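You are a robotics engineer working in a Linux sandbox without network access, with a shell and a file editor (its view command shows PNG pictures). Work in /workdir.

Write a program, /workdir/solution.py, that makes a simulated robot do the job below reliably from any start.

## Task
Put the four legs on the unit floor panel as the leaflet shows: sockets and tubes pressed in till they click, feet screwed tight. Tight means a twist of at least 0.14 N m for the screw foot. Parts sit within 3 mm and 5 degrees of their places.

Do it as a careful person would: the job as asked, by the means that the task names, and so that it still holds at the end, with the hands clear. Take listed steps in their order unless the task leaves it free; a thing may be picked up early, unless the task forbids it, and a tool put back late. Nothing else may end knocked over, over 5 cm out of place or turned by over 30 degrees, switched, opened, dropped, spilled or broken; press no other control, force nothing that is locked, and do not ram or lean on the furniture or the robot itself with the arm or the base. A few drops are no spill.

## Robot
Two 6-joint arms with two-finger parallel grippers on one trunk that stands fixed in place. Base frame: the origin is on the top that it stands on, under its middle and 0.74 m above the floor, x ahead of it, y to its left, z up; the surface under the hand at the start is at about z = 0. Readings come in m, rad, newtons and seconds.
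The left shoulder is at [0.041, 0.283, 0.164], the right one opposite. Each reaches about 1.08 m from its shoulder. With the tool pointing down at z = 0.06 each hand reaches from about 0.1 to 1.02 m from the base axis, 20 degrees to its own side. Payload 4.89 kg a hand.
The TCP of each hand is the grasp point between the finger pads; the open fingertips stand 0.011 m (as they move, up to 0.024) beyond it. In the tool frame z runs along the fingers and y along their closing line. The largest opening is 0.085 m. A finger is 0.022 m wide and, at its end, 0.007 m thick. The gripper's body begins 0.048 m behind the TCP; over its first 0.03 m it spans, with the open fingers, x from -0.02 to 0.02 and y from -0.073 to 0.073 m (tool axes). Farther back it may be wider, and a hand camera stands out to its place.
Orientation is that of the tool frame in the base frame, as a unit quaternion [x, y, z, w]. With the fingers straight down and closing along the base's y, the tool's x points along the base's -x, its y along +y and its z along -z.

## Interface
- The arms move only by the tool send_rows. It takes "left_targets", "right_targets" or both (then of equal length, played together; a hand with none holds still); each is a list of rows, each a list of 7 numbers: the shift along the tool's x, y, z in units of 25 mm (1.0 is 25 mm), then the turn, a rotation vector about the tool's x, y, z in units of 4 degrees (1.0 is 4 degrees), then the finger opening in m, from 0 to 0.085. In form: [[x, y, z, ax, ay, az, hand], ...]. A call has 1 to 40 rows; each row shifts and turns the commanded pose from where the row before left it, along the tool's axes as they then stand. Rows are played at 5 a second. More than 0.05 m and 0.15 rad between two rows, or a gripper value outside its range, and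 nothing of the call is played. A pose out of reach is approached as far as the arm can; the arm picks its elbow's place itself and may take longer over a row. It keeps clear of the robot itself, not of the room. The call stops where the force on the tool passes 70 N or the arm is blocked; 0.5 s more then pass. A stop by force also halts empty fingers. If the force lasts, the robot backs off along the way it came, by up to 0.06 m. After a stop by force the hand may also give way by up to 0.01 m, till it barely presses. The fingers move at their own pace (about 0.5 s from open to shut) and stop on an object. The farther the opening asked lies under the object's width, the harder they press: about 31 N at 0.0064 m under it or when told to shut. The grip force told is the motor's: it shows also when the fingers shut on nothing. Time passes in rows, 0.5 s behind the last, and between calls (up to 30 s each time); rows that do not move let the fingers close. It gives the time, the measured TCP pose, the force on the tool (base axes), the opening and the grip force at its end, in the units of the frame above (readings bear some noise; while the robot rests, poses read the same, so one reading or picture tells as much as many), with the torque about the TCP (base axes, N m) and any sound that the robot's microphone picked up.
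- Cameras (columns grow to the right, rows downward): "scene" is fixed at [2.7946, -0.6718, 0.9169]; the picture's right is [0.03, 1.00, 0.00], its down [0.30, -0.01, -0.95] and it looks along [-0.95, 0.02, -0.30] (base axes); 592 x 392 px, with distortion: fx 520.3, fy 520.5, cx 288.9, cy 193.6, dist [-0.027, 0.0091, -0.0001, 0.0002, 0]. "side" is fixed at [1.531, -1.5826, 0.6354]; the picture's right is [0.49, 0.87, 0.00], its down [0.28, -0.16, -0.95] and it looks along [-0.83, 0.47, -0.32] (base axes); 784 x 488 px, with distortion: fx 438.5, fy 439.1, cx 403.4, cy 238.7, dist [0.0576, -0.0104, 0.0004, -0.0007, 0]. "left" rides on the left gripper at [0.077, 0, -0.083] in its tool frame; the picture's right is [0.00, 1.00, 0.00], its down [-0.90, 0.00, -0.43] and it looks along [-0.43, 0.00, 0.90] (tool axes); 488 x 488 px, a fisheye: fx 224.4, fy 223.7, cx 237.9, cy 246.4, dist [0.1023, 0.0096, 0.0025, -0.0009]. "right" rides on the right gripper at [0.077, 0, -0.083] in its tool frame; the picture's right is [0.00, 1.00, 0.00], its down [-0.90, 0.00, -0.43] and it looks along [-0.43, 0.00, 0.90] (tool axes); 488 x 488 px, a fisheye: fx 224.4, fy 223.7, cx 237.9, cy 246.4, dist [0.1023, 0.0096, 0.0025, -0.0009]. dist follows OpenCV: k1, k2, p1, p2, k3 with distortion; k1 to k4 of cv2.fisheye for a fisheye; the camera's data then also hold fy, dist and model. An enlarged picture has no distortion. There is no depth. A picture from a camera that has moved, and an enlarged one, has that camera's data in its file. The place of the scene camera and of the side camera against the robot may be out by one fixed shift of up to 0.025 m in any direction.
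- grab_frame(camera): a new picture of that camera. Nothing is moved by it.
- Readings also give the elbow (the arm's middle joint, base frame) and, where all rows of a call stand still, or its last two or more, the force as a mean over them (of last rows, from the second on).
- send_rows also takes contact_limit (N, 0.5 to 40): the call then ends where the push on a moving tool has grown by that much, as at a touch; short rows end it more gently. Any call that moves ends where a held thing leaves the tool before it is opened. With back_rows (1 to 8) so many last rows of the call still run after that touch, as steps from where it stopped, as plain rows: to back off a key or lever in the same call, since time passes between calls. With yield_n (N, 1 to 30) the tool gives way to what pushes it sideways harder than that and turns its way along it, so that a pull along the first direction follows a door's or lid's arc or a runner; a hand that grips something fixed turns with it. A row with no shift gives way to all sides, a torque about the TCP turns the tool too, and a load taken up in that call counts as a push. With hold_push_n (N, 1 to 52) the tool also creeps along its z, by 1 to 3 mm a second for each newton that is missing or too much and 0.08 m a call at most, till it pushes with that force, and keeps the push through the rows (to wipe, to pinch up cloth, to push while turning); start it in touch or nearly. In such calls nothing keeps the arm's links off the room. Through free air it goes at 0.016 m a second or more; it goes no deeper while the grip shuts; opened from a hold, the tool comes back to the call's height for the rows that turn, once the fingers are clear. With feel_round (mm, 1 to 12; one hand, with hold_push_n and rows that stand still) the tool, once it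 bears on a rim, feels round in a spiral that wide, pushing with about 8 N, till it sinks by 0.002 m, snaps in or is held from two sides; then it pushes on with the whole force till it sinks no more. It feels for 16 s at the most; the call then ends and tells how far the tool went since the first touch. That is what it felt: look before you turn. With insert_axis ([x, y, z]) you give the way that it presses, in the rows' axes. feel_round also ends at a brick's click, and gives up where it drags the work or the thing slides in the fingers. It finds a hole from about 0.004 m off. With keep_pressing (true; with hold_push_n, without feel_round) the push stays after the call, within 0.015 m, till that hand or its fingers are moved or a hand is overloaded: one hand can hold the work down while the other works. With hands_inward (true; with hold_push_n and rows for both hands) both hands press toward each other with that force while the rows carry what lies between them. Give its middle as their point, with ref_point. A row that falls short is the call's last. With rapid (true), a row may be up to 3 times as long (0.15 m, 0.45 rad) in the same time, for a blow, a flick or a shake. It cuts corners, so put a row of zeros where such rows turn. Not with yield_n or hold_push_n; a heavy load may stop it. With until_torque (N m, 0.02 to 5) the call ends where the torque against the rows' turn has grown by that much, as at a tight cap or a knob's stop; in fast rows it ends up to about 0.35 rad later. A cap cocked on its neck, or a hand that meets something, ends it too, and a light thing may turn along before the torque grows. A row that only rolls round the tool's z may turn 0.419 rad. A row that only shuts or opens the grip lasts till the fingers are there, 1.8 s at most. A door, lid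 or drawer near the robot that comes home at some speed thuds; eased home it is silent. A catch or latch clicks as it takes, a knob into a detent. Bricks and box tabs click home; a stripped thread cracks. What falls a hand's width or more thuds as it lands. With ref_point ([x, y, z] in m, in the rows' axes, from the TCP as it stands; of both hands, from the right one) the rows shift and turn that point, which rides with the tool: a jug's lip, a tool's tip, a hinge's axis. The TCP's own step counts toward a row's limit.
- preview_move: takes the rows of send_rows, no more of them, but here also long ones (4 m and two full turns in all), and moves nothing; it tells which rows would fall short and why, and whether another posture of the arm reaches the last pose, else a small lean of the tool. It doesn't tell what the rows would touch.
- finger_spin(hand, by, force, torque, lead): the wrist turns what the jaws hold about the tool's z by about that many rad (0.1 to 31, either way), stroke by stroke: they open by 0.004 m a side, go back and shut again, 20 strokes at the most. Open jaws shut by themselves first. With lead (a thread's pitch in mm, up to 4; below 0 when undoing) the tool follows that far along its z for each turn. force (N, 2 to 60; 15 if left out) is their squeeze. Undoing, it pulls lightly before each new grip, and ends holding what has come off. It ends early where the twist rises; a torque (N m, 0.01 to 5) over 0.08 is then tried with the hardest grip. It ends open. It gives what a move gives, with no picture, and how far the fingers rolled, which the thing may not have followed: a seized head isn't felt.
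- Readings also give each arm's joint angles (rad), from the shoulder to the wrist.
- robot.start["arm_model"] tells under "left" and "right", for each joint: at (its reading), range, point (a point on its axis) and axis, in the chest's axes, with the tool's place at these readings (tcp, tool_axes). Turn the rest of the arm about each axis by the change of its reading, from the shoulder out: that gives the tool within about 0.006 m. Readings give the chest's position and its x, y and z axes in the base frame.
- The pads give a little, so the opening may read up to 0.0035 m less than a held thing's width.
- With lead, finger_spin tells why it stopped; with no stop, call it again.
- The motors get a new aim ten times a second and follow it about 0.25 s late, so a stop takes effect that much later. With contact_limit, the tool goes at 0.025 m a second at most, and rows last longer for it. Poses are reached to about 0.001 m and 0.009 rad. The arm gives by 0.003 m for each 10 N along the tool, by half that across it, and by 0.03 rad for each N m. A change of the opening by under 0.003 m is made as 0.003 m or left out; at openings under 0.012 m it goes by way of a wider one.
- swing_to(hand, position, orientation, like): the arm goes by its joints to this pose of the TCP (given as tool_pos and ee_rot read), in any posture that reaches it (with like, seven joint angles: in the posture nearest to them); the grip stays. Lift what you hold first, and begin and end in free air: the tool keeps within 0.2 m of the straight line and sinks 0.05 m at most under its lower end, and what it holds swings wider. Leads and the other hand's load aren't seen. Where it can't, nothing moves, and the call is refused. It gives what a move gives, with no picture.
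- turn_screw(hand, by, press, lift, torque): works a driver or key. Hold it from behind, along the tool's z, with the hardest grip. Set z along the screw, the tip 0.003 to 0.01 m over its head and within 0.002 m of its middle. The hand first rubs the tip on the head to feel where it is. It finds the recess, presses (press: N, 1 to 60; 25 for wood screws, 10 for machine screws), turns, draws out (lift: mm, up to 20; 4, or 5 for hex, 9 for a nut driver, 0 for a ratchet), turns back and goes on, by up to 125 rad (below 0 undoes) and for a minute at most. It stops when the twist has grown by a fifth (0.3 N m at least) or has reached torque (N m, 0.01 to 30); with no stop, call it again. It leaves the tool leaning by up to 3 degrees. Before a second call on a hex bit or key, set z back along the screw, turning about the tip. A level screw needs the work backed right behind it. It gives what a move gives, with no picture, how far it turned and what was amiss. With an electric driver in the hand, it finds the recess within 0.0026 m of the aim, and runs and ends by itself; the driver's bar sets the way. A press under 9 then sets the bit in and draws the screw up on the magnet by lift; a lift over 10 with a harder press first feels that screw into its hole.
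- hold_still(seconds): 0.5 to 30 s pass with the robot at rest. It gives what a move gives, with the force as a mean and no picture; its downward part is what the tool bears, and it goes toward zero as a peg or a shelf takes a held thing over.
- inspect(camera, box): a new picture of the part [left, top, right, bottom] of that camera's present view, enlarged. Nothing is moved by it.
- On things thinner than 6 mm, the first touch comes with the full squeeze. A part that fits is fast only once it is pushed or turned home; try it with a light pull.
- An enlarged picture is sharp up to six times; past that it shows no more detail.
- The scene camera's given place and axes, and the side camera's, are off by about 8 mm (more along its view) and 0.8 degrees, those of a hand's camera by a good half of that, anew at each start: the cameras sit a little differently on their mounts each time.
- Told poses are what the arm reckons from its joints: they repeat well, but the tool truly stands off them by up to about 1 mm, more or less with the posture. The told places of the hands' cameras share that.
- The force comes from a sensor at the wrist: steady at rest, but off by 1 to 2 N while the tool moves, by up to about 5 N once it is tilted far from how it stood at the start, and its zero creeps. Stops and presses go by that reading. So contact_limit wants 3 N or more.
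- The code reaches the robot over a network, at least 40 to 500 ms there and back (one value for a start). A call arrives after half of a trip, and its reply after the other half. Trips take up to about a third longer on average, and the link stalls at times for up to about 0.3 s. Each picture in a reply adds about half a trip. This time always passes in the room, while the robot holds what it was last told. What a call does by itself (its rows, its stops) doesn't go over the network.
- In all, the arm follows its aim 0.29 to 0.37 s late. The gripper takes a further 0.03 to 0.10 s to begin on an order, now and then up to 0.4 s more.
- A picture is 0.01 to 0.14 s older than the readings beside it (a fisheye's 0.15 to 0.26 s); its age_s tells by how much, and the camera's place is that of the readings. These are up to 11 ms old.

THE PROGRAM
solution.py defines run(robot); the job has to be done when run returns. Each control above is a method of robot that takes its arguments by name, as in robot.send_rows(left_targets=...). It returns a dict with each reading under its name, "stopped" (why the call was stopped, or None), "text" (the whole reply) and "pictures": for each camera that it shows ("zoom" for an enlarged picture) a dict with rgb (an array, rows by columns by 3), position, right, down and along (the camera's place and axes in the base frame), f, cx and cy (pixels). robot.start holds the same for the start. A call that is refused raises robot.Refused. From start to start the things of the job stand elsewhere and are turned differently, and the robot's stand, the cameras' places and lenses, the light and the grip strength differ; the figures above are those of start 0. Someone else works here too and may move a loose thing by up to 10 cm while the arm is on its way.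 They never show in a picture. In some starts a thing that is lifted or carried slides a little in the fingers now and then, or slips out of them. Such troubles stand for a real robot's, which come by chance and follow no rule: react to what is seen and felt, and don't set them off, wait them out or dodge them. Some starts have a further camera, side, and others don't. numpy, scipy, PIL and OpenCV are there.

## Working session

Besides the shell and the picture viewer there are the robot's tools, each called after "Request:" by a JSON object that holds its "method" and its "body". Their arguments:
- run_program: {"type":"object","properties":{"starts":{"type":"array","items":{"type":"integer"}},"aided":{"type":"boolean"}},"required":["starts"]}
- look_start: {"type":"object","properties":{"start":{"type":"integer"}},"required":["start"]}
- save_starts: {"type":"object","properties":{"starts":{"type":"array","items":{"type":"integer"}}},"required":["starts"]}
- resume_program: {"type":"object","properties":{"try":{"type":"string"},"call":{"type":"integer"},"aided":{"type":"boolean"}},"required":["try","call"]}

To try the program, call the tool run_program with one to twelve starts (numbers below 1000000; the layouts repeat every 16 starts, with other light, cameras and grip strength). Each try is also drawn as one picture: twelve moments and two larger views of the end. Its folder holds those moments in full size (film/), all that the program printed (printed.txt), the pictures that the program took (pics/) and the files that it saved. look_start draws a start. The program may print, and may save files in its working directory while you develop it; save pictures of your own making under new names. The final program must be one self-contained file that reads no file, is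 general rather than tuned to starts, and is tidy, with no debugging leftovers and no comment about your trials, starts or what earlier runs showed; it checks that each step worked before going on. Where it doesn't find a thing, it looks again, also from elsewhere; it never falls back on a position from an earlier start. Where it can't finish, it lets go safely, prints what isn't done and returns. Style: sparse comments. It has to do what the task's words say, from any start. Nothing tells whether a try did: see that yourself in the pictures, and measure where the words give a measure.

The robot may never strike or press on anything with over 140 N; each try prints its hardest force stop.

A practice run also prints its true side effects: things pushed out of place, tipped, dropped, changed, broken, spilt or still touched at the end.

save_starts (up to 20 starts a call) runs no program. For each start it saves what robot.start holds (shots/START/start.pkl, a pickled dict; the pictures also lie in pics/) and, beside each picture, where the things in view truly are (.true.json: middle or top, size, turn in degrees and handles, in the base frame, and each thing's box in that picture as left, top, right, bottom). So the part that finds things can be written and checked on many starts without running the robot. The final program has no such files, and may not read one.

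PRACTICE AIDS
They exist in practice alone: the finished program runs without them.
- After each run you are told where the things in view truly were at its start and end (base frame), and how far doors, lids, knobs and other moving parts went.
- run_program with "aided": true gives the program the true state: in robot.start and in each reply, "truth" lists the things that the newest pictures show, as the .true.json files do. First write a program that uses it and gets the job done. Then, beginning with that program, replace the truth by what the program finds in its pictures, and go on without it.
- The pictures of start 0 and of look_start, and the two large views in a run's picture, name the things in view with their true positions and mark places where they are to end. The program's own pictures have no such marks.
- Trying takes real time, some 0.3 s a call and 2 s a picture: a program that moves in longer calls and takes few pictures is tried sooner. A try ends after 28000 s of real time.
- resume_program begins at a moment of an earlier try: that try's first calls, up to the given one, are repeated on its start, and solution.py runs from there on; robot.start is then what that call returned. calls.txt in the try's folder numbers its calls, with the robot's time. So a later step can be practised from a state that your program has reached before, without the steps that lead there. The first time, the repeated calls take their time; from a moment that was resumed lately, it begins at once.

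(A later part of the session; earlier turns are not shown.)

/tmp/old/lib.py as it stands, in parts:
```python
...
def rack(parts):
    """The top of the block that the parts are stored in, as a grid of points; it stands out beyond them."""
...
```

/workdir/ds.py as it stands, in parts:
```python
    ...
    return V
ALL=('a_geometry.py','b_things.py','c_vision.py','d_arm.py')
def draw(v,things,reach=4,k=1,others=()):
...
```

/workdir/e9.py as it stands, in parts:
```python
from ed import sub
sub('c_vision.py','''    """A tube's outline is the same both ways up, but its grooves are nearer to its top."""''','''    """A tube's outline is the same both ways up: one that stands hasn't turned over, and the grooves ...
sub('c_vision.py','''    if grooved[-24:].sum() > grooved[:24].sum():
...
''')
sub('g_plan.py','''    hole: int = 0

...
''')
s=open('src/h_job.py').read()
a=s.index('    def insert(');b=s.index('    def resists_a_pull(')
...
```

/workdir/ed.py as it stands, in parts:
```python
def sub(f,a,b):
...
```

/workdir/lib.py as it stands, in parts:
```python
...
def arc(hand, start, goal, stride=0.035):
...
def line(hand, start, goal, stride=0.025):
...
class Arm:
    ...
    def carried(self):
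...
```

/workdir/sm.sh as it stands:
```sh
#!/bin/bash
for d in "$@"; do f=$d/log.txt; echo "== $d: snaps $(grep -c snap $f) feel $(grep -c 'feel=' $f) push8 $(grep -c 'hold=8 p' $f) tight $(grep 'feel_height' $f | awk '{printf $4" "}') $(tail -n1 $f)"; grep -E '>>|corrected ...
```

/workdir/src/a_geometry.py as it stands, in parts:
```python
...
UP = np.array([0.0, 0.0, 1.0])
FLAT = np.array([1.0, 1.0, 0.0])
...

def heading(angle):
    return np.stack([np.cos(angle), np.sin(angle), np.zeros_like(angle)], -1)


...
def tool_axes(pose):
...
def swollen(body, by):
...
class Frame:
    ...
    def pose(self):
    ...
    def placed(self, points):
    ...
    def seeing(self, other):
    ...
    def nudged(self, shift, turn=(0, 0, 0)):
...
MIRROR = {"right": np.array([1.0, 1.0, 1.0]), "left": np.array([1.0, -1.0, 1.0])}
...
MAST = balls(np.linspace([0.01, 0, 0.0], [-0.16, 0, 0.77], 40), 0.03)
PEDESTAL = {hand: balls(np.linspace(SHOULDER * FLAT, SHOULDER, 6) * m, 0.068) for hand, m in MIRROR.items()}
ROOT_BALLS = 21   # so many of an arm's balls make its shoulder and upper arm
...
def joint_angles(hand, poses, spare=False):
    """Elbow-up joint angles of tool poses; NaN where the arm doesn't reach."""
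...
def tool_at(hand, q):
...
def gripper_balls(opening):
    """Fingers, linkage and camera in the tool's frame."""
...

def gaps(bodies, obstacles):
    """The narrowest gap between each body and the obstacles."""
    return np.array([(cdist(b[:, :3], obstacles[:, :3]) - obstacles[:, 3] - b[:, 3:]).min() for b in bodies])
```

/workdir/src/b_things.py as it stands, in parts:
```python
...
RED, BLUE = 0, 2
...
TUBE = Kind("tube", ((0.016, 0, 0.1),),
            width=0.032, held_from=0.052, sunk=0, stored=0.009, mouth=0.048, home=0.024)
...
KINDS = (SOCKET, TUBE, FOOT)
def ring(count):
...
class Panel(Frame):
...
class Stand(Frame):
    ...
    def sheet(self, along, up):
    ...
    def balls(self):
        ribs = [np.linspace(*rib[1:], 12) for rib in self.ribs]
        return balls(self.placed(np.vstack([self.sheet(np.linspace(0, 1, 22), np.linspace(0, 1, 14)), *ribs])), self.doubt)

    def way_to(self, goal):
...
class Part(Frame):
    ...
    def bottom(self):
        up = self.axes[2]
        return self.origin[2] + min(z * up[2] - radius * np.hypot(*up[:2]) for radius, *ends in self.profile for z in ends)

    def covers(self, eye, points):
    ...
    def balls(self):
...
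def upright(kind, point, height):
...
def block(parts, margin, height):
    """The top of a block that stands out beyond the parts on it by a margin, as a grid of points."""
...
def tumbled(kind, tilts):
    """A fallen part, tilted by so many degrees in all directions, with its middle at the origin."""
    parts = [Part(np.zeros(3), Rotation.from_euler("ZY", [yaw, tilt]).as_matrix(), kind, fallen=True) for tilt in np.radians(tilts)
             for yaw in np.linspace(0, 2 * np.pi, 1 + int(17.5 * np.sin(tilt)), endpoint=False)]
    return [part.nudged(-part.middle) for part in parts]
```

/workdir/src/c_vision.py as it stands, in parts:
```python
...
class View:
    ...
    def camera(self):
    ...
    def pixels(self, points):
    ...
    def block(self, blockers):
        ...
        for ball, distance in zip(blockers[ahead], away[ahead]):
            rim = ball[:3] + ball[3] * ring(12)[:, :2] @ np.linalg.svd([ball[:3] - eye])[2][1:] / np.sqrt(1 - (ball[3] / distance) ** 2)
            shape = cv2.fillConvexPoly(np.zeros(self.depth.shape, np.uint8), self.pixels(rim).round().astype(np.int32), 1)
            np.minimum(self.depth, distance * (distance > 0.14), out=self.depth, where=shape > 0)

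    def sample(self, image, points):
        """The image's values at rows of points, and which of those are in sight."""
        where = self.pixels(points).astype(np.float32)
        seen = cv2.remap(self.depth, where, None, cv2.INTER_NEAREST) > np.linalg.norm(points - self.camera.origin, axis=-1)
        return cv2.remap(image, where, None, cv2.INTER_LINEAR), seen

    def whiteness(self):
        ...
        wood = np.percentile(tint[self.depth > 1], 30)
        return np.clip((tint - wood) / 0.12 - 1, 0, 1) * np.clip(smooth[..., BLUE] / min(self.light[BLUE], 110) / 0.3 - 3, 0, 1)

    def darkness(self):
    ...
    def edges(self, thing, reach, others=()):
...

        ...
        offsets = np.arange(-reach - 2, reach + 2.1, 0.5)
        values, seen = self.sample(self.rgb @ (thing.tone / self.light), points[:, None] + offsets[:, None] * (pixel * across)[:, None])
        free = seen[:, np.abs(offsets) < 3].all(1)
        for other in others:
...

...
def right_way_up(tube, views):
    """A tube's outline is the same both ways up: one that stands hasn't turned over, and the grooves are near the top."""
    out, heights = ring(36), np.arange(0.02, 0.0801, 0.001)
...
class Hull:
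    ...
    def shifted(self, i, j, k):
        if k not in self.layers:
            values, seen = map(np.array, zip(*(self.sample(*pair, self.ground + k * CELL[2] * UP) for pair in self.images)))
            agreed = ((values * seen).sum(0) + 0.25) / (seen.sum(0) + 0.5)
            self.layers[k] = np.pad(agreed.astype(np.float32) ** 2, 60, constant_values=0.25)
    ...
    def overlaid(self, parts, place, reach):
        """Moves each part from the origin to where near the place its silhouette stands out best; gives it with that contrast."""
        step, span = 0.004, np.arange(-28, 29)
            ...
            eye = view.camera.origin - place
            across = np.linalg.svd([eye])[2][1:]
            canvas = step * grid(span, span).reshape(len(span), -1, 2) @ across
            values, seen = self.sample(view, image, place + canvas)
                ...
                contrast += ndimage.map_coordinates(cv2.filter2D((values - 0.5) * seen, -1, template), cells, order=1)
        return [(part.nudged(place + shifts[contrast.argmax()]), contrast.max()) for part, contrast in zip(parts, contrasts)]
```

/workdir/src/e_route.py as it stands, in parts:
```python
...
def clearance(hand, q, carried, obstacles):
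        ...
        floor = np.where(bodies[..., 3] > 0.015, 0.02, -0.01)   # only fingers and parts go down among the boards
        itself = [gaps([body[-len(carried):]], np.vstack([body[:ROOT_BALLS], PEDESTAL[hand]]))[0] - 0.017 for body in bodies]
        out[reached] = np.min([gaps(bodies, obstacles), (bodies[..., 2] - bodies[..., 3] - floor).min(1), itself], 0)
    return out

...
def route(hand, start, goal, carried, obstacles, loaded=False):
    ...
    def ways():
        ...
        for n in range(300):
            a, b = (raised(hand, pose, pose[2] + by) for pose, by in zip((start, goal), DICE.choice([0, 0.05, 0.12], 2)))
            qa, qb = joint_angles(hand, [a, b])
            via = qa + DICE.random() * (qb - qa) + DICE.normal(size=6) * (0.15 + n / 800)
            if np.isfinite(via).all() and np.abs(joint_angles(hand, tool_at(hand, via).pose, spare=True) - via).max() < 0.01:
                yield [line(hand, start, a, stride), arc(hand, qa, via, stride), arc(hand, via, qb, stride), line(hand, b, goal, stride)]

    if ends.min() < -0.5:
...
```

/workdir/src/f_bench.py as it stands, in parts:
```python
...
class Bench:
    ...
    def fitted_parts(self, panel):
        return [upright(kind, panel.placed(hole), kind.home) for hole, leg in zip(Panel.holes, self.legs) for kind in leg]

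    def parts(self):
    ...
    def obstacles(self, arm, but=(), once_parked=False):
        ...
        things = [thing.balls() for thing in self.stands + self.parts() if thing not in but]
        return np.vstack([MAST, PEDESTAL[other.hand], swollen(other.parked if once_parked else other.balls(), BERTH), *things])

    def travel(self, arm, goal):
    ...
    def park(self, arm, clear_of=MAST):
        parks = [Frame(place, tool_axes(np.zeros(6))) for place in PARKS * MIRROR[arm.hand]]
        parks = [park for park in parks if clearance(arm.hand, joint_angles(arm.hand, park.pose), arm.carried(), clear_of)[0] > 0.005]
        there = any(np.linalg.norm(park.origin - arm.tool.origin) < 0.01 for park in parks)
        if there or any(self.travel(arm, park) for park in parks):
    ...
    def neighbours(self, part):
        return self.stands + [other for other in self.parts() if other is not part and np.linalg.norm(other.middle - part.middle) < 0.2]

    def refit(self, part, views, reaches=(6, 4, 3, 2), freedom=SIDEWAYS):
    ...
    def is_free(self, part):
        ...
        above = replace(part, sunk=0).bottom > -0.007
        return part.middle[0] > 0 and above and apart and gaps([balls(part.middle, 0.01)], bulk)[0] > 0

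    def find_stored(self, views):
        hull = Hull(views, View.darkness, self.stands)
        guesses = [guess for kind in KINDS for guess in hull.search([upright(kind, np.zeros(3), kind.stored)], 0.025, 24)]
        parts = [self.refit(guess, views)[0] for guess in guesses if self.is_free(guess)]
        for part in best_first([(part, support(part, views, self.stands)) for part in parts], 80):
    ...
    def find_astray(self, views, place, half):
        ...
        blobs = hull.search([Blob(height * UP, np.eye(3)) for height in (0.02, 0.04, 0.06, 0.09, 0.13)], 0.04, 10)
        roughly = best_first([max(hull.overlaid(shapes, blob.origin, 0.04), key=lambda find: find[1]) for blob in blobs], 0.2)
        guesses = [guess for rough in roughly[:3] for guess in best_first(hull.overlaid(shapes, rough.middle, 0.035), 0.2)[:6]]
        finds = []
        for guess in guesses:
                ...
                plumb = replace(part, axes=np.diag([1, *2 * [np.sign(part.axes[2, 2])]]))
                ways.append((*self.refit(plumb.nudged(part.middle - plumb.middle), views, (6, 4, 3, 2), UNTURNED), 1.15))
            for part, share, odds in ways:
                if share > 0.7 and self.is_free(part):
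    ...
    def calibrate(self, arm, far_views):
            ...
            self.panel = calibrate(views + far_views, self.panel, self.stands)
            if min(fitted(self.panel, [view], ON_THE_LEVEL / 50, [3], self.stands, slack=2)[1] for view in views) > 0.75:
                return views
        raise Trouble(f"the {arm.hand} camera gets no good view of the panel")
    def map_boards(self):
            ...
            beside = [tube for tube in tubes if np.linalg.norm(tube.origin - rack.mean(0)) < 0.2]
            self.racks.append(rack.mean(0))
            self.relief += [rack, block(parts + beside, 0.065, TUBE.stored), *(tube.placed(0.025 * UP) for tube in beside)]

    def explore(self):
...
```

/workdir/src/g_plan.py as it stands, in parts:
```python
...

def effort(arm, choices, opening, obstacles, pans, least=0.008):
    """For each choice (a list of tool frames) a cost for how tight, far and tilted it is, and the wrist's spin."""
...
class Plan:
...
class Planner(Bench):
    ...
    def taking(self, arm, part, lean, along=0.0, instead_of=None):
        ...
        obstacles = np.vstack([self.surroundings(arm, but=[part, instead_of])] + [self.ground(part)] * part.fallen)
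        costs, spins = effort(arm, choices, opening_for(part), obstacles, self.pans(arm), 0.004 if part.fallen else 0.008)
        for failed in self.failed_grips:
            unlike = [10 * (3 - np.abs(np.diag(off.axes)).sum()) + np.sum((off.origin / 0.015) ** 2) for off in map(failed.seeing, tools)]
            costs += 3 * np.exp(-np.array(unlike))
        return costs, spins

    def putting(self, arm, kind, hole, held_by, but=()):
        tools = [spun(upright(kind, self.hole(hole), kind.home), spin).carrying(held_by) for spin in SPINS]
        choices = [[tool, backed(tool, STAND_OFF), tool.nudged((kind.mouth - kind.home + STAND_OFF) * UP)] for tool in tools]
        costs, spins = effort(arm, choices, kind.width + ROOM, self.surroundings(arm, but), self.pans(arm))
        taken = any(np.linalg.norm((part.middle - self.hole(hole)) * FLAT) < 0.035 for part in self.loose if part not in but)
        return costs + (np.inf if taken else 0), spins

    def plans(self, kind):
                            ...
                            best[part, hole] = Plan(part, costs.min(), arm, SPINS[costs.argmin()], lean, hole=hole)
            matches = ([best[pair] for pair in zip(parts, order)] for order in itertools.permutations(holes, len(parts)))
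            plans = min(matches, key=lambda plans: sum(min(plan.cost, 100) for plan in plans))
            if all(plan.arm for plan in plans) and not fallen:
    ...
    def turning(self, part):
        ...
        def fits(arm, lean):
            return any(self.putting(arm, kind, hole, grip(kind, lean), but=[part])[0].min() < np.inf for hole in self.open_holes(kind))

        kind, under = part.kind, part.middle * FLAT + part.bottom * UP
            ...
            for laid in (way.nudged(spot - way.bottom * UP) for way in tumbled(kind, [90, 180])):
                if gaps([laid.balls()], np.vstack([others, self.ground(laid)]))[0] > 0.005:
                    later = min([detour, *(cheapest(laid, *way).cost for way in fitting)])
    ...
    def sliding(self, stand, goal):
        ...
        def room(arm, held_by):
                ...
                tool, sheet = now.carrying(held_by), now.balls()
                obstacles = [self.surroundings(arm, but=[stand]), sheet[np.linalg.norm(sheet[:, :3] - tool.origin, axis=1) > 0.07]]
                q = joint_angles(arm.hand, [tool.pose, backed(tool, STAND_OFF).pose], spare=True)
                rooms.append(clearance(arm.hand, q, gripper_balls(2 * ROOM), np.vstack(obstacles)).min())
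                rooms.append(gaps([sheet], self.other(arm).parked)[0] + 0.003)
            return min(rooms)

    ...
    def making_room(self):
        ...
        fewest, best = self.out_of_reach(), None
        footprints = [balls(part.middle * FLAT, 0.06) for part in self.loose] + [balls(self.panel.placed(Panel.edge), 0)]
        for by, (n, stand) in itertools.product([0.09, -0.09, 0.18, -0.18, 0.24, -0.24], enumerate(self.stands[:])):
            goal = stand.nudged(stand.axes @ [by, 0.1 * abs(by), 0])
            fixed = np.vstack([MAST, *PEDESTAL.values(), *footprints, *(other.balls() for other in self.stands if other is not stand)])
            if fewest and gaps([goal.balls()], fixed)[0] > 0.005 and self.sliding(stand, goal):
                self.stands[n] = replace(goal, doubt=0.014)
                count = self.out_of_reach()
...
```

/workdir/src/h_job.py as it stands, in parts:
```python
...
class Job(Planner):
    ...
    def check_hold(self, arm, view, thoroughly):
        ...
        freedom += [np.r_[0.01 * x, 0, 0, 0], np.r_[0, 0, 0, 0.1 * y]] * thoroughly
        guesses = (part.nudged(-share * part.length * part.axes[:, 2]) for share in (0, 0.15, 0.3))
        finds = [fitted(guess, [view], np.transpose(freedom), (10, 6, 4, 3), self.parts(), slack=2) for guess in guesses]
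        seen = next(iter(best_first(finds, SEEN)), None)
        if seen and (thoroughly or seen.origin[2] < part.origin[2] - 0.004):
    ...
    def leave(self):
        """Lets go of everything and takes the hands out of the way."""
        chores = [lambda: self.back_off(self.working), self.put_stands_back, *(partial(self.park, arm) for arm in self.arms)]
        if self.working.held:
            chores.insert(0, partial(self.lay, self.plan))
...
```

```bash
cd /workdir && cp -r src src_v2 && cat > e1.py <<'E'
from ed import sub
B,C,E_,F,G,H='b_things.py','c_vision.py','e_route.py','f_bench.py','g_plan.py','h_job.py'
sub(B,'''        return balls(self.placed(np.vstack([self.sheet(np.linspace(0, 1, 22), np.linspace(0, 1, 14)), *ribs])), self.doubt)
''','''        sheet = self.sheet(np.linspace(0, 1, 22), np.linspace(0, 1, 14))
        return balls(self.placed(np.vstack([sheet, *ribs])), self.doubt)
''')
sub(B,'''        up = self.axes[2]
        return self.origin[2] + min(z * up[2] - radius * np.hypot(*up[:2]) for radius, *ends in self.profile for z in ends)
''','''        steep, flat = self.axes[2, 2], np.hypot(*self.axes[2, :2])
        return self.origin[2] + min(z * steep - radius * flat for radius, *ends in self.profile for z in ends)
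''')
sub(B,'''    parts = [Part(np.zeros(3), Rotation.from_euler("ZY", [yaw, tilt]).as_matrix(), kind, fallen=True) for tilt in np.radians(tilts)
             for yaw in np.linspace(0, 2 * np.pi, 1 + int(17.5 * np.sin(tilt)), endpoint=False)]
''','''    parts = [Part(np.zeros(3), Rotation.from_euler("ZY", [yaw, tilt]).as_matrix(), kind, fallen=True)
             for tilt in np.radians(tilts)
             for yaw in np.linspace(0, 2 * np.pi, 1 + int(17.5 * np.sin(tilt)), endpoint=False)]
''')
sub(C,'''            rim = ball[:3] + ball[3] * ring(12)[:, :2] @ np.linalg.svd([ball[:3] - eye])[2][1:] / np.sqrt(1 - (ball[3] / distance) ** 2)
            shape = cv2.fillConvexPoly(np.zeros(self.depth.shape, np.uint8), self.pixels(rim).round().astype(np.int32), 1)
''','''            radius = ball[3] / np.sqrt(1 - (ball[3] / distance) ** 2)
            rim = self.pixels(ball[:3] + radius * ring(12)[:, :2] @ square_to(ball[:3] - eye))
            shape = cv2.fillConvexPoly(np.zeros(self.depth.shape, np.uint8), rim.round().astype(np.int32), 1)
''')
sub(C,'''            across = np.linalg.svd([eye])[2][1:]
''','''            across = square_to(eye)
''')
sub('a_geometry.py','''def heading(angle):
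''','''def square_to(v):
    return np.linalg.svd([v])[2][1:]


def heading(angle):
''')
sub(C,'''        seen = cv2.remap(self.depth, where, None, cv2.INTER_NEAREST) > np.linalg.norm(points - self.camera.origin, axis=-1)
''','''        away = np.linalg.norm(points - self.camera.origin, axis=-1)
        seen = cv2.remap(self.depth, where, None, cv2.INTER_NEAREST) > away
''')
sub(C,'''        return np.clip((tint - wood) / 0.12 - 1, 0, 1) * np.clip(smooth[..., BLUE] / min(self.light[BLUE], 110) / 0.3 - 3, 0, 1)
''','''        bright = smooth[..., BLUE] / min(self.light[BLUE], 110)
        return np.clip((tint - wood) / 0.12 - 1, 0, 1) * np.clip(bright / 0.3 - 3, 0, 1)
''')
sub(C,'''        values, seen = self.sample(self.rgb @ (thing.tone / self.light), points[:, None] + offsets[:, None] * (pixel * across)[:, None])
''','''        crossings = points[:, None] + offsets[:, None] * (pixel * across)[:, None]
        values, seen = self.sample(self.rgb @ (thing.tone / self.light), crossings)
''')
sub(C,'''"""A tube's outline is the same both ways up: one that stands hasn't turned over, and the grooves are near the top."""''',
'''"""A tube's outline is the same both ways up, so one that lies is told by the grooves near its top."""''')
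sub(C,'''            values, seen = map(np.array, zip(*(self.sample(*pair, self.ground + k * CELL[2] * UP) for pair in self.images)))
''','''            layer = self.ground + k * CELL[2] * UP
            values, seen = map(np.array, zip(*(self.sample(view, image, layer) for view, image in self.images)))
''')
sub(C,'''"""Moves each part from the origin to where near the place its silhouette stands out best; gives it with that contrast."""''',
'''"""Gives each part where near the place its silhouette stands out best, with that contrast."""''')
sub(C,'''        return [(part.nudged(place + shifts[contrast.argmax()]), contrast.max()) for part, contrast in zip(parts, contrasts)]
''','''        return [(part.nudged(place + shifts[row.argmax()]), row.max()) for part, row in zip(parts, contrasts)]
''')
sub(E_,'''        itself = [gaps([body[-len(carried):]], np.vstack([body[:ROOT_BALLS], PEDESTAL[hand]]))[0] - 0.017 for body in bodies]
''','''        itself = [gap(body[-len(carried):], np.vstack([body[:ROOT_BALLS], PEDESTAL[hand]])) - 0.017 for body in bodies]
''')
sub('a_geometry.py','''def gaps(bodies, obstacles):
    """The narrowest gap between each body and the obstacles."""
    return np.array([(cdist(b[:, :3], obstacles[:, :3]) - obstacles[:, 3] - b[:, 3:]).min() for b in bodies])
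''','''def gap(body, obstacles):
    return (cdist(body[:, :3], obstacles[:, :3]) - obstacles[:, 3] - body[:, 3:]).min()
''')
sub(E_,'''        out[reached] = np.min([gaps(bodies, obstacles), (bodies[..., 2] - bodies[..., 3] - floor).min(1), itself], 0)
''','''        beside = [gap(body, obstacles) for body in bodies]
        out[reached] = np.min([beside, (bodies[..., 2] - bodies[..., 3] - floor).min(1), itself], 0)
''')
sub(E_,'''            a, b = (raised(hand, pose, pose[2] + by) for pose, by in zip((start, goal), DICE.choice([0, 0.05, 0.12], 2)))
''','''            a, b = (raised(hand, pose, pose[2] + DICE.choice([0, 0.05, 0.12])) for pose in (start, goal))
''')
sub(E_,'''            if np.isfinite(via).all() and np.abs(joint_angles(hand, tool_at(hand, via).pose, spare=True) - via).max() < 0.01:
                yield [line(hand, start, a, stride), arc(hand, qa, via, stride), arc(hand, via, qb, stride), line(hand, b, goal, stride)]
''','''            if np.abs(joint_angles(hand, tool_at(hand, np.nan_to_num(via)).pose, spare=True) - via).max() < 0.01:
                up, down = line(hand, start, a, stride), line(hand, b, goal, stride)
                yield [up, arc(hand, qa, via, stride), arc(hand, via, qb, stride), down]
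''')
sub(F,'''        return [upright(kind, panel.placed(hole), kind.home) for hole, leg in zip(Panel.holes, self.legs) for kind in leg]
''','''        holes = panel.placed(Panel.holes)
        return [upright(kind, hole, kind.home) for hole, leg in zip(holes, self.legs) for kind in leg]
''')
sub(F,'''        return np.vstack([MAST, PEDESTAL[other.hand], swollen(other.parked if once_parked else other.balls(), BERTH), *things])
''','''        other_arm = swollen(other.parked if once_parked else other.balls(), BERTH)
        return np.vstack([MAST, PEDESTAL[other.hand], other_arm, *things])
''')
sub(F,'''        parks = [Frame(place, tool_axes(np.zeros(6))) for place in PARKS * MIRROR[arm.hand]]
        parks = [park for park in parks if clearance(arm.hand, joint_angles(arm.hand, park.pose), arm.carried(), clear_of)[0] > 0.005]
''','''        poses = np.c_[PARKS * MIRROR[arm.hand], np.zeros(PARKS.shape)]
        free = clearance(arm.hand, joint_angles(arm.hand, poses), arm.carried(), clear_of) > 0.005
        parks = [Frame(pose[:3], tool_axes(pose)) for pose in poses[free]]
''')
sub(F,'''        return self.stands + [other for other in self.parts() if other is not part and np.linalg.norm(other.middle - part.middle) < 0.2]
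''','''        near = [other for other in self.parts() if np.linalg.norm(other.middle - part.middle) < 0.2]
        return self.stands + [other for other in near if other is not part]
''')
sub(F,'''gaps([balls(part.middle, 0.01)], bulk)[0] > 0''','''gap(balls(part.middle, 0.01), bulk) > 0''')
sub(F,'''        guesses = [guess for kind in KINDS for guess in hull.search([upright(kind, np.zeros(3), kind.stored)], 0.025, 24)]
''','''        shapes = [upright(kind, np.zeros(3), kind.stored) for kind in KINDS]
        guesses = [guess for shape in shapes for guess in hull.search([shape], 0.025, 24)]
''')
sub(F,'''        roughly = best_first([max(hull.overlaid(shapes, blob.origin, 0.04), key=lambda find: find[1]) for blob in blobs], 0.2)
        guesses = [guess for rough in roughly[:3] for guess in best_first(hull.overlaid(shapes, rough.middle, 0.035), 0.2)[:6]]
''','''        roughly = [max(hull.overlaid(shapes, blob.origin, 0.04), key=lambda find: find[1]) for blob in blobs]
        guesses = [guess for rough in best_first(roughly, 0.2)[:3]
                   for guess in best_first(hull.overlaid(shapes, rough.middle, 0.035), 0.2)[:6]]
''')
sub(F,'''                ways.append((*self.refit(plumb.nudged(part.middle - plumb.middle), views, (6, 4, 3, 2), UNTURNED), 1.15))
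''','''                ways.append((*self.refit(plumb.nudged(part.middle - plumb.middle), views, freedom=UNTURNED), 1.15))
''')
sub(F,'''            if min(fitted(self.panel, [view], ON_THE_LEVEL / 50, [3], self.stands, slack=2)[1] for view in views) > 0.75:
''','''            shares = [fitted(self.panel, [view], ON_THE_LEVEL / 50, [3], self.stands, slack=2)[1] for view in views]
            if min(shares) > 0.75:
''')
sub(F,'''            self.racks.append(rack.mean(0))
            self.relief += [rack, block(parts + beside, 0.065, TUBE.stored), *(tube.placed(0.025 * UP) for tube in beside)]
''','''            pegs = [tube.placed(0.025 * UP) for tube in beside]
            self.racks.append(rack.mean(0))
            self.relief += [block(parts + beside, 0.065, TUBE.stored), rack, *pegs]
''')
sub(G,'''        costs, spins = effort(arm, choices, opening_for(part), obstacles, self.pans(arm), 0.004 if part.fallen else 0.008)
        for failed in self.failed_grips:
            unlike = [10 * (3 - np.abs(np.diag(off.axes)).sum()) + np.sum((off.origin / 0.015) ** 2) for off in map(failed.seeing, tools)]
            costs += 3 * np.exp(-np.array(unlike))
''','''        least = 0.004 if part.fallen else 0.008
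        costs, spins = effort(arm, choices, opening_for(part), obstacles, self.pans(arm), least)
        for failed in self.failed_grips:
            costs += [3 * likeness(failed, tool) for tool in tools]
''')
sub(G,'''def effort(''','''def likeness(tool, other):
    off = tool.seeing(other)
    return np.exp(10 * (np.abs(np.diag(off.axes)).sum() - 3) - np.sum((off.origin / 0.015) ** 2))


def effort(''')
sub(G,'''        choices = [[tool, backed(tool, STAND_OFF), tool.nudged((kind.mouth - kind.home + STAND_OFF) * UP)] for tool in tools]
        costs, spins = effort(arm, choices, kind.width + ROOM, self.surroundings(arm, but), self.pans(arm))
        taken = any(np.linalg.norm((part.middle - self.hole(hole)) * FLAT) < 0.035 for part in self.loose if part not in but)
''','''        above = (kind.mouth - kind.home + STAND_OFF) * UP
        choices = [[tool, backed(tool, STAND_OFF), tool.nudged(above)] for tool in tools]
        costs, spins = effort(arm, choices, kind.width + ROOM, self.surroundings(arm, but), self.pans(arm))
        others = [part for part in self.loose if part not in but]
        taken = any(np.linalg.norm((part.middle - self.hole(hole)) * FLAT) < 0.035 for part in others)
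''')
sub(G,'''            matches = ([best[pair] for pair in zip(parts, order)] for order in itertools.permutations(holes, len(parts)))
''','''            orders = itertools.permutations(holes, len(parts))
            matches = ([best[pair] for pair in zip(parts, order)] for order in orders)
''')
sub(G,'''            return any(self.putting(arm, kind, hole, grip(kind, lean), but=[part])[0].min() < np.inf for hole in self.open_holes(kind))
''','''            puts = (self.putting(arm, kind, hole, grip(kind, lean), but=[part]) for hole in self.open_holes(kind))
            return any(costs.min() < np.inf for costs, _ in puts)
''')
sub(G,'''                if gaps([laid.balls()], np.vstack([others, self.ground(laid)]))[0] > 0.005:''','''                if gap(laid.balls(), np.vstack([others, self.ground(laid)])) > 0.005:''')
sub(G,'''                obstacles = [self.surroundings(arm, but=[stand]), sheet[np.linalg.norm(sheet[:, :3] - tool.origin, axis=1) > 0.07]]
                q = joint_angles(arm.hand, [tool.pose, backed(tool, STAND_OFF).pose], spare=True)
                rooms.append(clearance(arm.hand, q, gripper_balls(2 * ROOM), np.vstack(obstacles)).min())
                rooms.append(gaps([sheet], self.other(arm).parked)[0] + 0.003)
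''','''                beyond_grip = sheet[np.linalg.norm(sheet[:, :3] - tool.origin, axis=1) > 0.07]
                obstacles = np.vstack([self.surroundings(arm, but=[stand]), beyond_grip])
                q = joint_angles(arm.hand, [tool.pose, backed(tool, STAND_OFF).pose], spare=True)
                rooms.append(clearance(arm.hand, q, gripper_balls(2 * ROOM), obstacles).min())
                rooms.append(gap(sheet, self.other(arm).parked) + 0.003)
''')
sub(G,'''        footprints = [balls(part.middle * FLAT, 0.06) for part in self.loose] + [balls(self.panel.placed(Panel.edge), 0)]
''','''        fixed = [MAST, *PEDESTAL.values(), balls(self.panel.placed(Panel.edge), 0)]
        fixed += [balls(part.middle * FLAT, 0.06) for part in self.loose]
''')
sub(G,'''            fixed = np.vstack([MAST, *PEDESTAL.values(), *footprints, *(other.balls() for other in self.stands if other is not stand)])
            if fewest and gaps([goal.balls()], fixed)[0] > 0.005 and self.sliding(stand, goal):
''','''            others = [other.balls() for other in self.stands if other is not stand]
            if fewest and gap(goal.balls(), np.vstack(fixed + others)) > 0.005 and self.sliding(stand, goal):
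''')
sub(H,'''        guesses = (part.nudged(-share * part.length * part.axes[:, 2]) for share in (0, 0.15, 0.3))
        finds = [fitted(guess, [view], np.transpose(freedom), (10, 6, 4, 3), self.parts(), slack=2) for guess in guesses]
''','''        guesses = (part.nudged(-share * part.length * part.axes[:, 2]) for share in (0, 0.15, 0.3))
        finds = [fitted(guess, [view], np.array(freedom).T, (10, 6, 4, 3), self.parts(), slack=2) for guess in guesses]
''')
sub(H,'''        chores = [lambda: self.back_off(self.working), self.put_stands_back, *(partial(self.park, arm) for arm in self.arms)]
''','''        chores = [partial(self.back_off, self.working), self.put_stands_back]
        chores += [partial(self.park, arm) for arm in self.arms]
''')
E
python3 e1.py; ./mk.sh; grep -n 'gaps(' src/*.py; awk 'length>120{print FILENAME":"FNR": "length}' src/*.py; ./mk.sh dbg; python3 tp1.py 2 6 9 11
```

```text
1637
1637
2 n=12 (array([-0.09,  0.01,  0.  ]), 'left') r-0 r-0 r-0 r-0 | r-0 r-0 r-0 l-0 | r-0 r-0 r-0 r-0 | 20.0
6 n=12 l-45 r-15 l-45 l+15 | l+45 r-0 l+25 l-0 | r-0 r-0 r-0 r-0 | 13.8
9 n=12 r-0 r-0 r-0 r-0 | r+15 l-0 l-0 l-0 | l-15 l-25 l-0 l-15 | 5.8
11 n=12 r-0 r-0 r-0 r-0 | r+15 r+25 r-0 l+15 | r-0 r-0 r-0 l-0 | 3.9
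```

Request:
{"method": "run_program", "body": {"starts": [160,162,166,168,171,174], "aided": true}}

```text
start 160: the program ran to its end; ended at 1357 s after 623 calls; force stops 0; side effects: none; picture: runs/045_start160/film.png
truly, at the start (base frame, m): unit floor panel middle [0.522, -0.13, 0.009], turned 129.0 degrees; leg socket middle [0.732, -0.463, 0.032], turned 126.0 degrees; leg tube middle [0.886, -0.353, 0.059], turned 126.0 degrees; screw foot middle [0.293, -0.011, 0.037], turned 135.0 degrees; leg socket middle [0.673, -0.382, 0.032], turned 126.0 degrees; leg tube middle [0.428, 0.124, 0.059], turned 135.0 degrees; screw foot middle [0.223, 0.06, 0.037], turned 135.0 degrees; leg socket middle [0.806, -0.41, 0.032], turned 126.0 degrees; leg tube middle [0.828, -0.271, 0.059], turned 126.0 degrees; screw foot middle [0.359, 0.054, 0.037], turned 135.0 degrees; leg socket middle [0.748, -0.328, 0.032], turned 126.0 degrees; leg tube middle [0.357, 0.194, 0.059], turned 135.0 degrees; screw foot middle [0.288, 0.125, 0.037], turned 135.0 degrees; unit floor leaflet middle [0.298, -0.334, 0.133], turned 142.0 degrees; unit floor parts board middle [0.329, 0.095, 0.023], turned 135.0 degrees; unit floor parts board middle [0.784, -0.364, 0.013], turned 126.0 degrees
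truly, at the end (base frame, m): unit floor panel middle [0.52, -0.128, 0.009], turned 129.0 degrees; leg socket middle [0.502, -0.259, 0.027], turned 141.0 degrees; leg tube middle [0.502, -0.259, 0.074], turned 126.0 degrees; screw foot middle [0.502, -0.259, 0.116], turned 99.0 degrees; leg socket middle [0.536, 0.001, 0.027], turned 112.0 degrees; leg tube middle [0.536, 0.001, 0.074], turned 120.0 degrees; screw foot middle [0.388, -0.119, 0.116], turned 112.0 degrees; leg socket middle [0.649, -0.139, 0.027], turned 158.0 degrees; leg tube middle [0.649, -0.139, 0.074], turned 141.0 degrees; screw foot middle [0.649, -0.139, 0.116], turned 115.0 degrees; leg socket middle [0.388, -0.119, 0.027], turned 156.0 degrees; leg tube middle [0.388, -0.119, 0.074], turned 104.0 degrees; screw foot middle [0.536, 0.001, 0.116], turned 115.0 degrees
truly, parts that move: brown spares box tuck flap turns from 90 (shut) to 0 (open) degrees: -0 at the start, -0 to -0 on the way, -0 at the end; brown spares box left lid wing turns from 90 (shut) to 0 (open) degrees: 0 at the start, 0 to 0 on the way, 0 at the end
[147 331s] >> the socket has left the right hand
[623 1357s] >> done
[623 1357s] end

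start 162: the program ran to its end; ended at 1248 s after 552 calls; force stops 0; side effects: none; picture: runs/045_start162/film.png
truly, at the start (base frame, m): unit floor panel middle [0.502, -0.163, 0.009], turned 147.0 degrees; leg socket middle [0.731, -0.441, 0.032], turned 132.0 degrees; leg tube middle [0.871, -0.313, 0.059], turned 132.0 degrees; screw foot middle [0.293, -0.011, 0.037], turned 135.0 degrees; leg socket middle [0.664, -0.367, 0.032], turned 132.0 degrees; leg tube middle [0.428, 0.124, 0.059], turned 135.0 degrees; screw foot middle [0.223, 0.06, 0.037], turned 135.0 degrees; leg socket middle [0.799, -0.379, 0.032], turned 132.0 degrees; leg tube middle [0.804, -0.239, 0.059], turned 132.0 degrees; screw foot middle [0.359, 0.054, 0.037], turned 135.0 degrees; leg socket middle [0.732, -0.305, 0.032], turned 132.0 degrees; leg tube middle [0.357, 0.194, 0.059], turned 135.0 degrees; screw foot middle [0.288, 0.125, 0.037], turned 135.0 degrees; unit floor leaflet middle [0.332, -0.453, 0.133], turned 133.0 degrees; unit floor parts board middle [0.771, -0.337, 0.013], turned 132.0 degrees; unit floor parts board middle [0.329, 0.095, 0.023], turned 135.0 degrees
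truly, at the end (base frame, m): unit floor panel middle [0.5, -0.158, 0.009], turned 146.0 degrees; leg socket middle [0.521, -0.288, 0.027], turned 145.0 degrees; leg tube middle [0.521, -0.288, 0.074], turned 131.0 degrees; screw foot middle [0.521, -0.288, 0.116], turned 98.0 degrees; leg socket middle [0.372, -0.187, 0.027], turned 160.0 degrees; leg tube middle [0.372, -0.187, 0.074], turned 104.0 degrees; screw foot middle [0.372, -0.187, 0.116], turned 97.0 degrees; leg socket middle [0.627, -0.13, 0.027], turned 147.0 degrees; leg tube middle [0.627, -0.13, 0.074], turned 146.0 degrees; screw foot middle [0.627, -0.13, 0.116], turned 112.0 degrees; leg socket middle [0.478, -0.029, 0.027], turned 162.0 degrees; leg tube middle [0.478, -0.029, 0.074], turned 103.0 degrees; screw foot middle [0.478, -0.029, 0.116], turned 114.0 degrees
truly, parts that move: brown spares box left lid wing turns from 90 (shut) to 0 (open) degrees: 0 at the start, 0 to 0 on the way, 0 at the end; brown spares box tuck flap turns from 90 (shut) to 0 (open) degrees: -0 at the start, -0 to -0 on the way, -0 at the end
[552 1248s] >> done
[552 1248s] end

start 166: the program ran to its end; ended at 984 s after 493 calls; force stops 0; side effects: none; picture: runs/045_start166/film.png
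truly, at the start (base frame, m): unit floor panel middle [0.518, -0.094, 0.009], turned 136.0 degrees; leg socket middle [0.738, -0.381, 0.032], turned 132.0 degrees; leg tube middle [0.879, -0.253, 0.059], turned 132.0 degrees; screw foot middle [0.316, 0.05, 0.037], turned 139.0 degrees; leg socket middle [0.671, -0.307, 0.032], turned 132.0 degrees; leg tube middle [0.442, 0.193, 0.059], turned 139.0 degrees; screw foot middle [0.241, 0.116, 0.037], turned 139.0 degrees; leg socket middle [0.806, -0.319, 0.032], turned 132.0 degrees; leg tube middle [0.812, -0.179, 0.059], turned 132.0 degrees; screw foot middle [0.377, 0.119, 0.037], turned 139.0 degrees; leg socket middle [0.739, -0.245, 0.032], turned 132.0 degrees; leg tube middle [0.366, 0.259, 0.059], turned 139.0 degrees; screw foot middle [0.302, 0.185, 0.037], turned 139.0 degrees; unit floor parts board middle [0.345, 0.158, 0.023], turned 139.0 degrees; unit floor leaflet middle [0.295, -0.324, 0.133], turned 124.0 degrees; unit floor parts board middle [0.779, -0.277, 0.013], turned 132.0 degrees
truly, at the end (base frame, m): unit floor panel middle [0.515, -0.094, 0.009], turned 135.0 degrees; leg socket middle [0.511, -0.225, 0.027], turned 42.0 degrees; leg tube middle [0.645, -0.09, 0.074], turned 163.0 degrees; screw foot middle [0.511, -0.225, 0.116], turned 148.0 degrees; leg socket middle [0.383, -0.098, 0.027], turned 132.0 degrees; leg tube middle [0.517, 0.037, 0.074], turned 123.0 degrees; screw foot middle [0.383, -0.098, 0.116], turned 132.0 degrees; leg socket middle [0.645, -0.09, 0.027], turned 147.0 degrees; leg tube middle [0.511, -0.225, 0.074], turned 117.0 degrees; screw foot middle [0.645, -0.09, 0.116], turned 134.0 degrees; leg socket middle [0.517, 0.037, 0.027], turned 147.0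 degrees; leg tube middle [0.383, -0.098, 0.074], turned 94.0 degrees; screw foot middle [0.517, 0.037, 0.116], turned 130.0 degrees
truly, parts that move: brown spares box left lid wing turns from 90 (shut) to 0 (open) degrees: 0 at the start, 0 to 0 on the way, 0 at the end
[493 984s] >> done
[493 984s] end

start 168: the program ran to its end; ended at 1030 s after 501 calls; force stops 0; side effects: none; picture: runs/045_start168/film.png
truly, at the start (base frame, m): unit floor panel middle [0.543, -0.056, 0.009], turned 134.0 degrees; leg socket middle [0.742, -0.381, 0.032], turned 138.0 degrees; leg tube middle [0.87, -0.24, 0.059], turned 138.0 degrees; screw foot middle [0.31, 0.046, 0.037], turned 133.0 degrees; leg socket middle [0.668, -0.314, 0.032], turned 138.0 degrees; leg tube middle [0.448, 0.176, 0.059], turned 133.0 degrees; screw foot middle [0.242, 0.118, 0.037], turned 133.0 degrees; leg socket middle [0.804, -0.313, 0.032], turned 138.0 degrees; leg tube middle [0.795, -0.173, 0.059], turned 138.0 degrees; screw foot middle [0.377, 0.109, 0.037], turned 133.0 degrees; leg socket middle [0.73, -0.246, 0.032], turned 138.0 degrees; leg tube middle [0.379, 0.249, 0.059], turned 133.0 degrees; screw foot middle [0.308, 0.181, 0.037], turned 133.0 degrees; unit floor leaflet middle [0.254, -0.283, 0.133], turned 140.0 degrees; unit floor parts board middle [0.348, 0.151, 0.023], turned 133.0 degrees
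truly, at the end (base frame, m): unit floor panel middle [0.538, -0.057, 0.009], turned 134.0 degrees; leg socket middle [0.531, -0.188, 0.027], turned 48.0 degrees; leg tube middle [0.531, -0.188, 0.074], turned 122.0 degrees; screw foot middle [0.531, -0.188, 0.116], turned 125.0 degrees; leg socket middle [0.406, -0.059, 0.027], turned 137.0 degrees; leg tube middle [0.406, -0.059, 0.074], turned 102.0 degrees; screw foot middle [0.406, -0.059, 0.116], turned 127.0 degrees; leg socket middle [0.668, -0.057, 0.027], turned 152.0 degrees; leg tube middle [0.668, -0.057, 0.074], turned 138.0 degrees; screw foot middle [0.668, -0.057, 0.116], turned 140.0 degrees; leg socket middle [0.543, 0.073, 0.027], turned 153.0 degrees; leg tube middle [0.543, 0.073, 0.074], turned 126.0 degrees; screw foot middle [0.543, 0.073, 0.116], turned 143.0 degrees
truly, parts that move: brown spares box left lid wing turns from 90 (shut) to 0 (open) degrees: 0 at the start, 0 to 0 on the way, 0 at the end
[501 1030s] >> done
[501 1030s] end

start 171: the program ran to its end; ended at 1197 s after 535 calls; force stops 0; side effects: none; picture: runs/045_start171/film.png
truly, at the start (base frame, m): unit floor panel middle [0.759, -0.232, 0.009], turned 81.0 degrees; leg socket middle [0.707, -0.627, 0.032], turned 91.0 degrees; leg tube middle [0.897, -0.624, 0.059], turned 91.0 degrees; screw foot middle [0.707, 0.026, 0.037], turned 87.0 degrees; leg socket middle [0.705, -0.527, 0.032], turned 91.0 degrees; leg tube middle [0.897, 0.015, 0.059], turned 87.0 degrees; screw foot middle [0.713, 0.126, 0.037], turned 87.0 degrees; leg socket middle [0.799, -0.626, 0.032], turned 91.0 degrees; leg tube middle [0.895, -0.524, 0.059], turned 91.0 degrees; screw foot middle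 [0.799, 0.021, 0.037], turned 87.0 degrees; leg socket middle [0.797, -0.526, 0.032], turned 91.0 degrees; leg tube middle [0.903, 0.115, 0.059], turned 87.0 degrees; screw foot middle [0.805, 0.121, 0.037], turned 87.0 degrees; unit floor leaflet middle [0.399, -0.283, 0.133], turned 98.0 degrees; brown spares box left lid wing middle [0.461, 0.409, 0.002], turned to 0.0 degrees (shut 90.0, open 0.0); unit floor parts board middle [0.81, 0.07, 0.023], turned 87.0 degrees
truly, at the end (base frame, m): unit floor panel middle [0.757, -0.232, 0.009], turned 80.0 degrees; leg socket middle [0.647, -0.304, 0.027], turned 116.0 degrees; leg tube middle [0.834, -0.336, 0.074], turned 108.0 degrees; screw foot middle [0.647, -0.304, 0.116], turned 62.0 degrees; leg socket middle [0.678, -0.127, 0.027], turned 121.0 degrees; leg tube middle [0.865, -0.159, 0.074], turned 71.0 degrees; screw foot middle [0.865, -0.159, 0.116], turned 78.0 degrees; leg socket middle [0.834, -0.336, 0.027], turned 120.0 degrees; leg tube middle [0.647, -0.304, 0.074], turned 106.0 degrees; screw foot middle [0.834, -0.336, 0.116], turned 61.0 degrees; leg socket middle [0.865, -0.159, 0.027], turned 121.0 degrees; leg tube middle [0.678, -0.127, 0.074], turned 75.0 degrees; screw foot middle [0.678, -0.127, 0.116], turned 79.0 degrees
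truly, parts that move: brown spares box left lid wing turns from 90 (shut) to 0 (open) degrees: 0 at the start, 0 to 0 on the way, 0 at the end; brown spares box front wall turns from 90 (shut) to 0 (open) degrees: 0 at the start, 0 to 0 on the way, 0 at the end; brown spares box tuck flap turns from 90 (shut) to 0 (open) degrees: -0 at the start, -0 to -0 on the way, -0 at the end; brown spares box right lid wing turns from 90 (shut) to 0 (open) degrees: 0 at the start, 0 to 0 on the way, 0 at the end
[167 374s] >> the tube has left the right hand
[535 1197s] >> done
[535 1197s] end

start 174: the program ran to its end; ended at 1308 s after 538 calls; force stops 0; side effects: none; picture: runs/045_start174/film.png
truly, at the start (base frame, m): unit floor panel middle [0.55, -0.099, 0.009], turned 126.0 degrees; leg socket middle [0.731, -0.444, 0.032], turned 134.0 degrees; leg tube middle [0.869, -0.313, 0.059], turned 134.0 degrees; screw foot middle [0.294, -0.003, 0.037], turned 138.0 degrees; leg socket middle [0.662, -0.371, 0.032], turned 134.0 degrees; leg tube middle [0.422, 0.137, 0.059], turned 138.0 degrees; screw foot middle [0.221, 0.064, 0.037], turned 138.0 degrees; leg socket middle [0.798, -0.38, 0.032], turned 134.0 degrees; leg tube middle [0.799, -0.24, 0.059], turned 134.0 degrees; screw foot middle [0.356, 0.065, 0.037], turned 138.0 degrees; leg socket middle [0.729, -0.308, 0.032], turned 134.0 degrees; leg tube middle [0.348, 0.205, 0.059], turned 138.0 degrees; screw foot middle [0.282, 0.132, 0.037], turned 138.0 degrees; unit floor leaflet middle [0.286, -0.357, 0.133], turned 121.0 degrees; unit floor parts board middle [0.769, -0.339, 0.013], turned 134.0 degrees; unit floor parts board middle [0.325, 0.104, 0.023], turned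 138.0 degrees
truly, at the end (base frame, m): unit floor panel middle [0.542, -0.09, 0.009], turned 125.0 degrees; leg socket middle [0.515, -0.219, 0.027], turned 145.0 degrees; leg tube middle [0.671, -0.109, 0.074], turned 150.0 degrees; screw foot middle [0.515, -0.219, 0.116], turned 117.0 degrees; leg socket middle [0.412, -0.072, 0.027], turned 164.0 degrees; leg tube middle [0.567, 0.038, 0.074], turned 122.0 degrees; screw foot middle [0.412, -0.072, 0.116], turned 115.0 degrees; leg socket middle [0.671, -0.109, 0.027], turned 149.0 degrees; leg tube middle [0.515, -0.219, 0.074], turned 133.0 degrees; screw foot middle [0.671, -0.109, 0.116], turned 115.0 degrees; leg socket middle [0.567, 0.038, 0.027], turned 165.0 degrees; leg tube middle [0.412, -0.072, 0.074], turned 106.0 degrees; screw foot middle [0.567, 0.038, 0.116], turned 115.0 degrees
truly, parts that move: brown spares box left lid wing turns from 90 (shut) to 0 (open) degrees: 0 at the start, 0 to 0 on the way, 0 at the end; brown spares box tuck flap turns from 90 (shut) to 0 (open) degrees: -0 at the start, -0 to -0 on the way, -0 at the end
[538 1307s] >> done
[538 1307s] end
```

```bash
cd /workdir && ./sm.sh runs/045_*
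```

```text
== runs/045_start160: snaps 8 feel 0 push8 3 tight 0.1417 0.1418 0.1418 0.1417  [623 1357s] end
[147 331s] >> the socket has left the right hand
[149 335s] survey [ 0.6036 -0.3173  0.    ]
[182 426s] lay [ 0.5209 -0.1289  0.047 ] [-0.17  0.98  0.  ]
[188 441s] survey [ 0.519  -0.1169  0.    ]
[223 526s] hold err [ 0.3  1.3 -4.5] tilt 1 corrected by [-5.   0.   2.9] [ 0. -0. -0.]
[623 1357s] >> done
== runs/045_start162: snaps 8 feel 1 push8 5 tight 0.1414 0.1414 0.1415 0.1415  [552 1248s] end
[552 1248s] >> done
== runs/045_start166: snaps 8 feel 1 push8 1 tight 0.1414 0.1416 0.1413 0.1413  [493 984s] end
[493 984s] >> done
== runs/045_start168: snaps 8 feel 2 push8 4 tight 0.1419 0.1420 0.1420 0.1421  [501 1030s] end
[501 1030s] >> done
== runs/045_start171: snaps 8 feel 0 push8 3 tight 0.1423 0.1419 0.1420 0.1417  [535 1197s] end
[167 374s] >> the tube has left the right hand
[169 378s] survey [ 0.872 -0.515  0.   ]
[535 1197s] >> done
== runs/045_start174: snaps 8 feel 5 push8 7 tight 0.1420 0.1421 0.1420 0.1420  [538 1307s] end
[538 1307s] >> done
```

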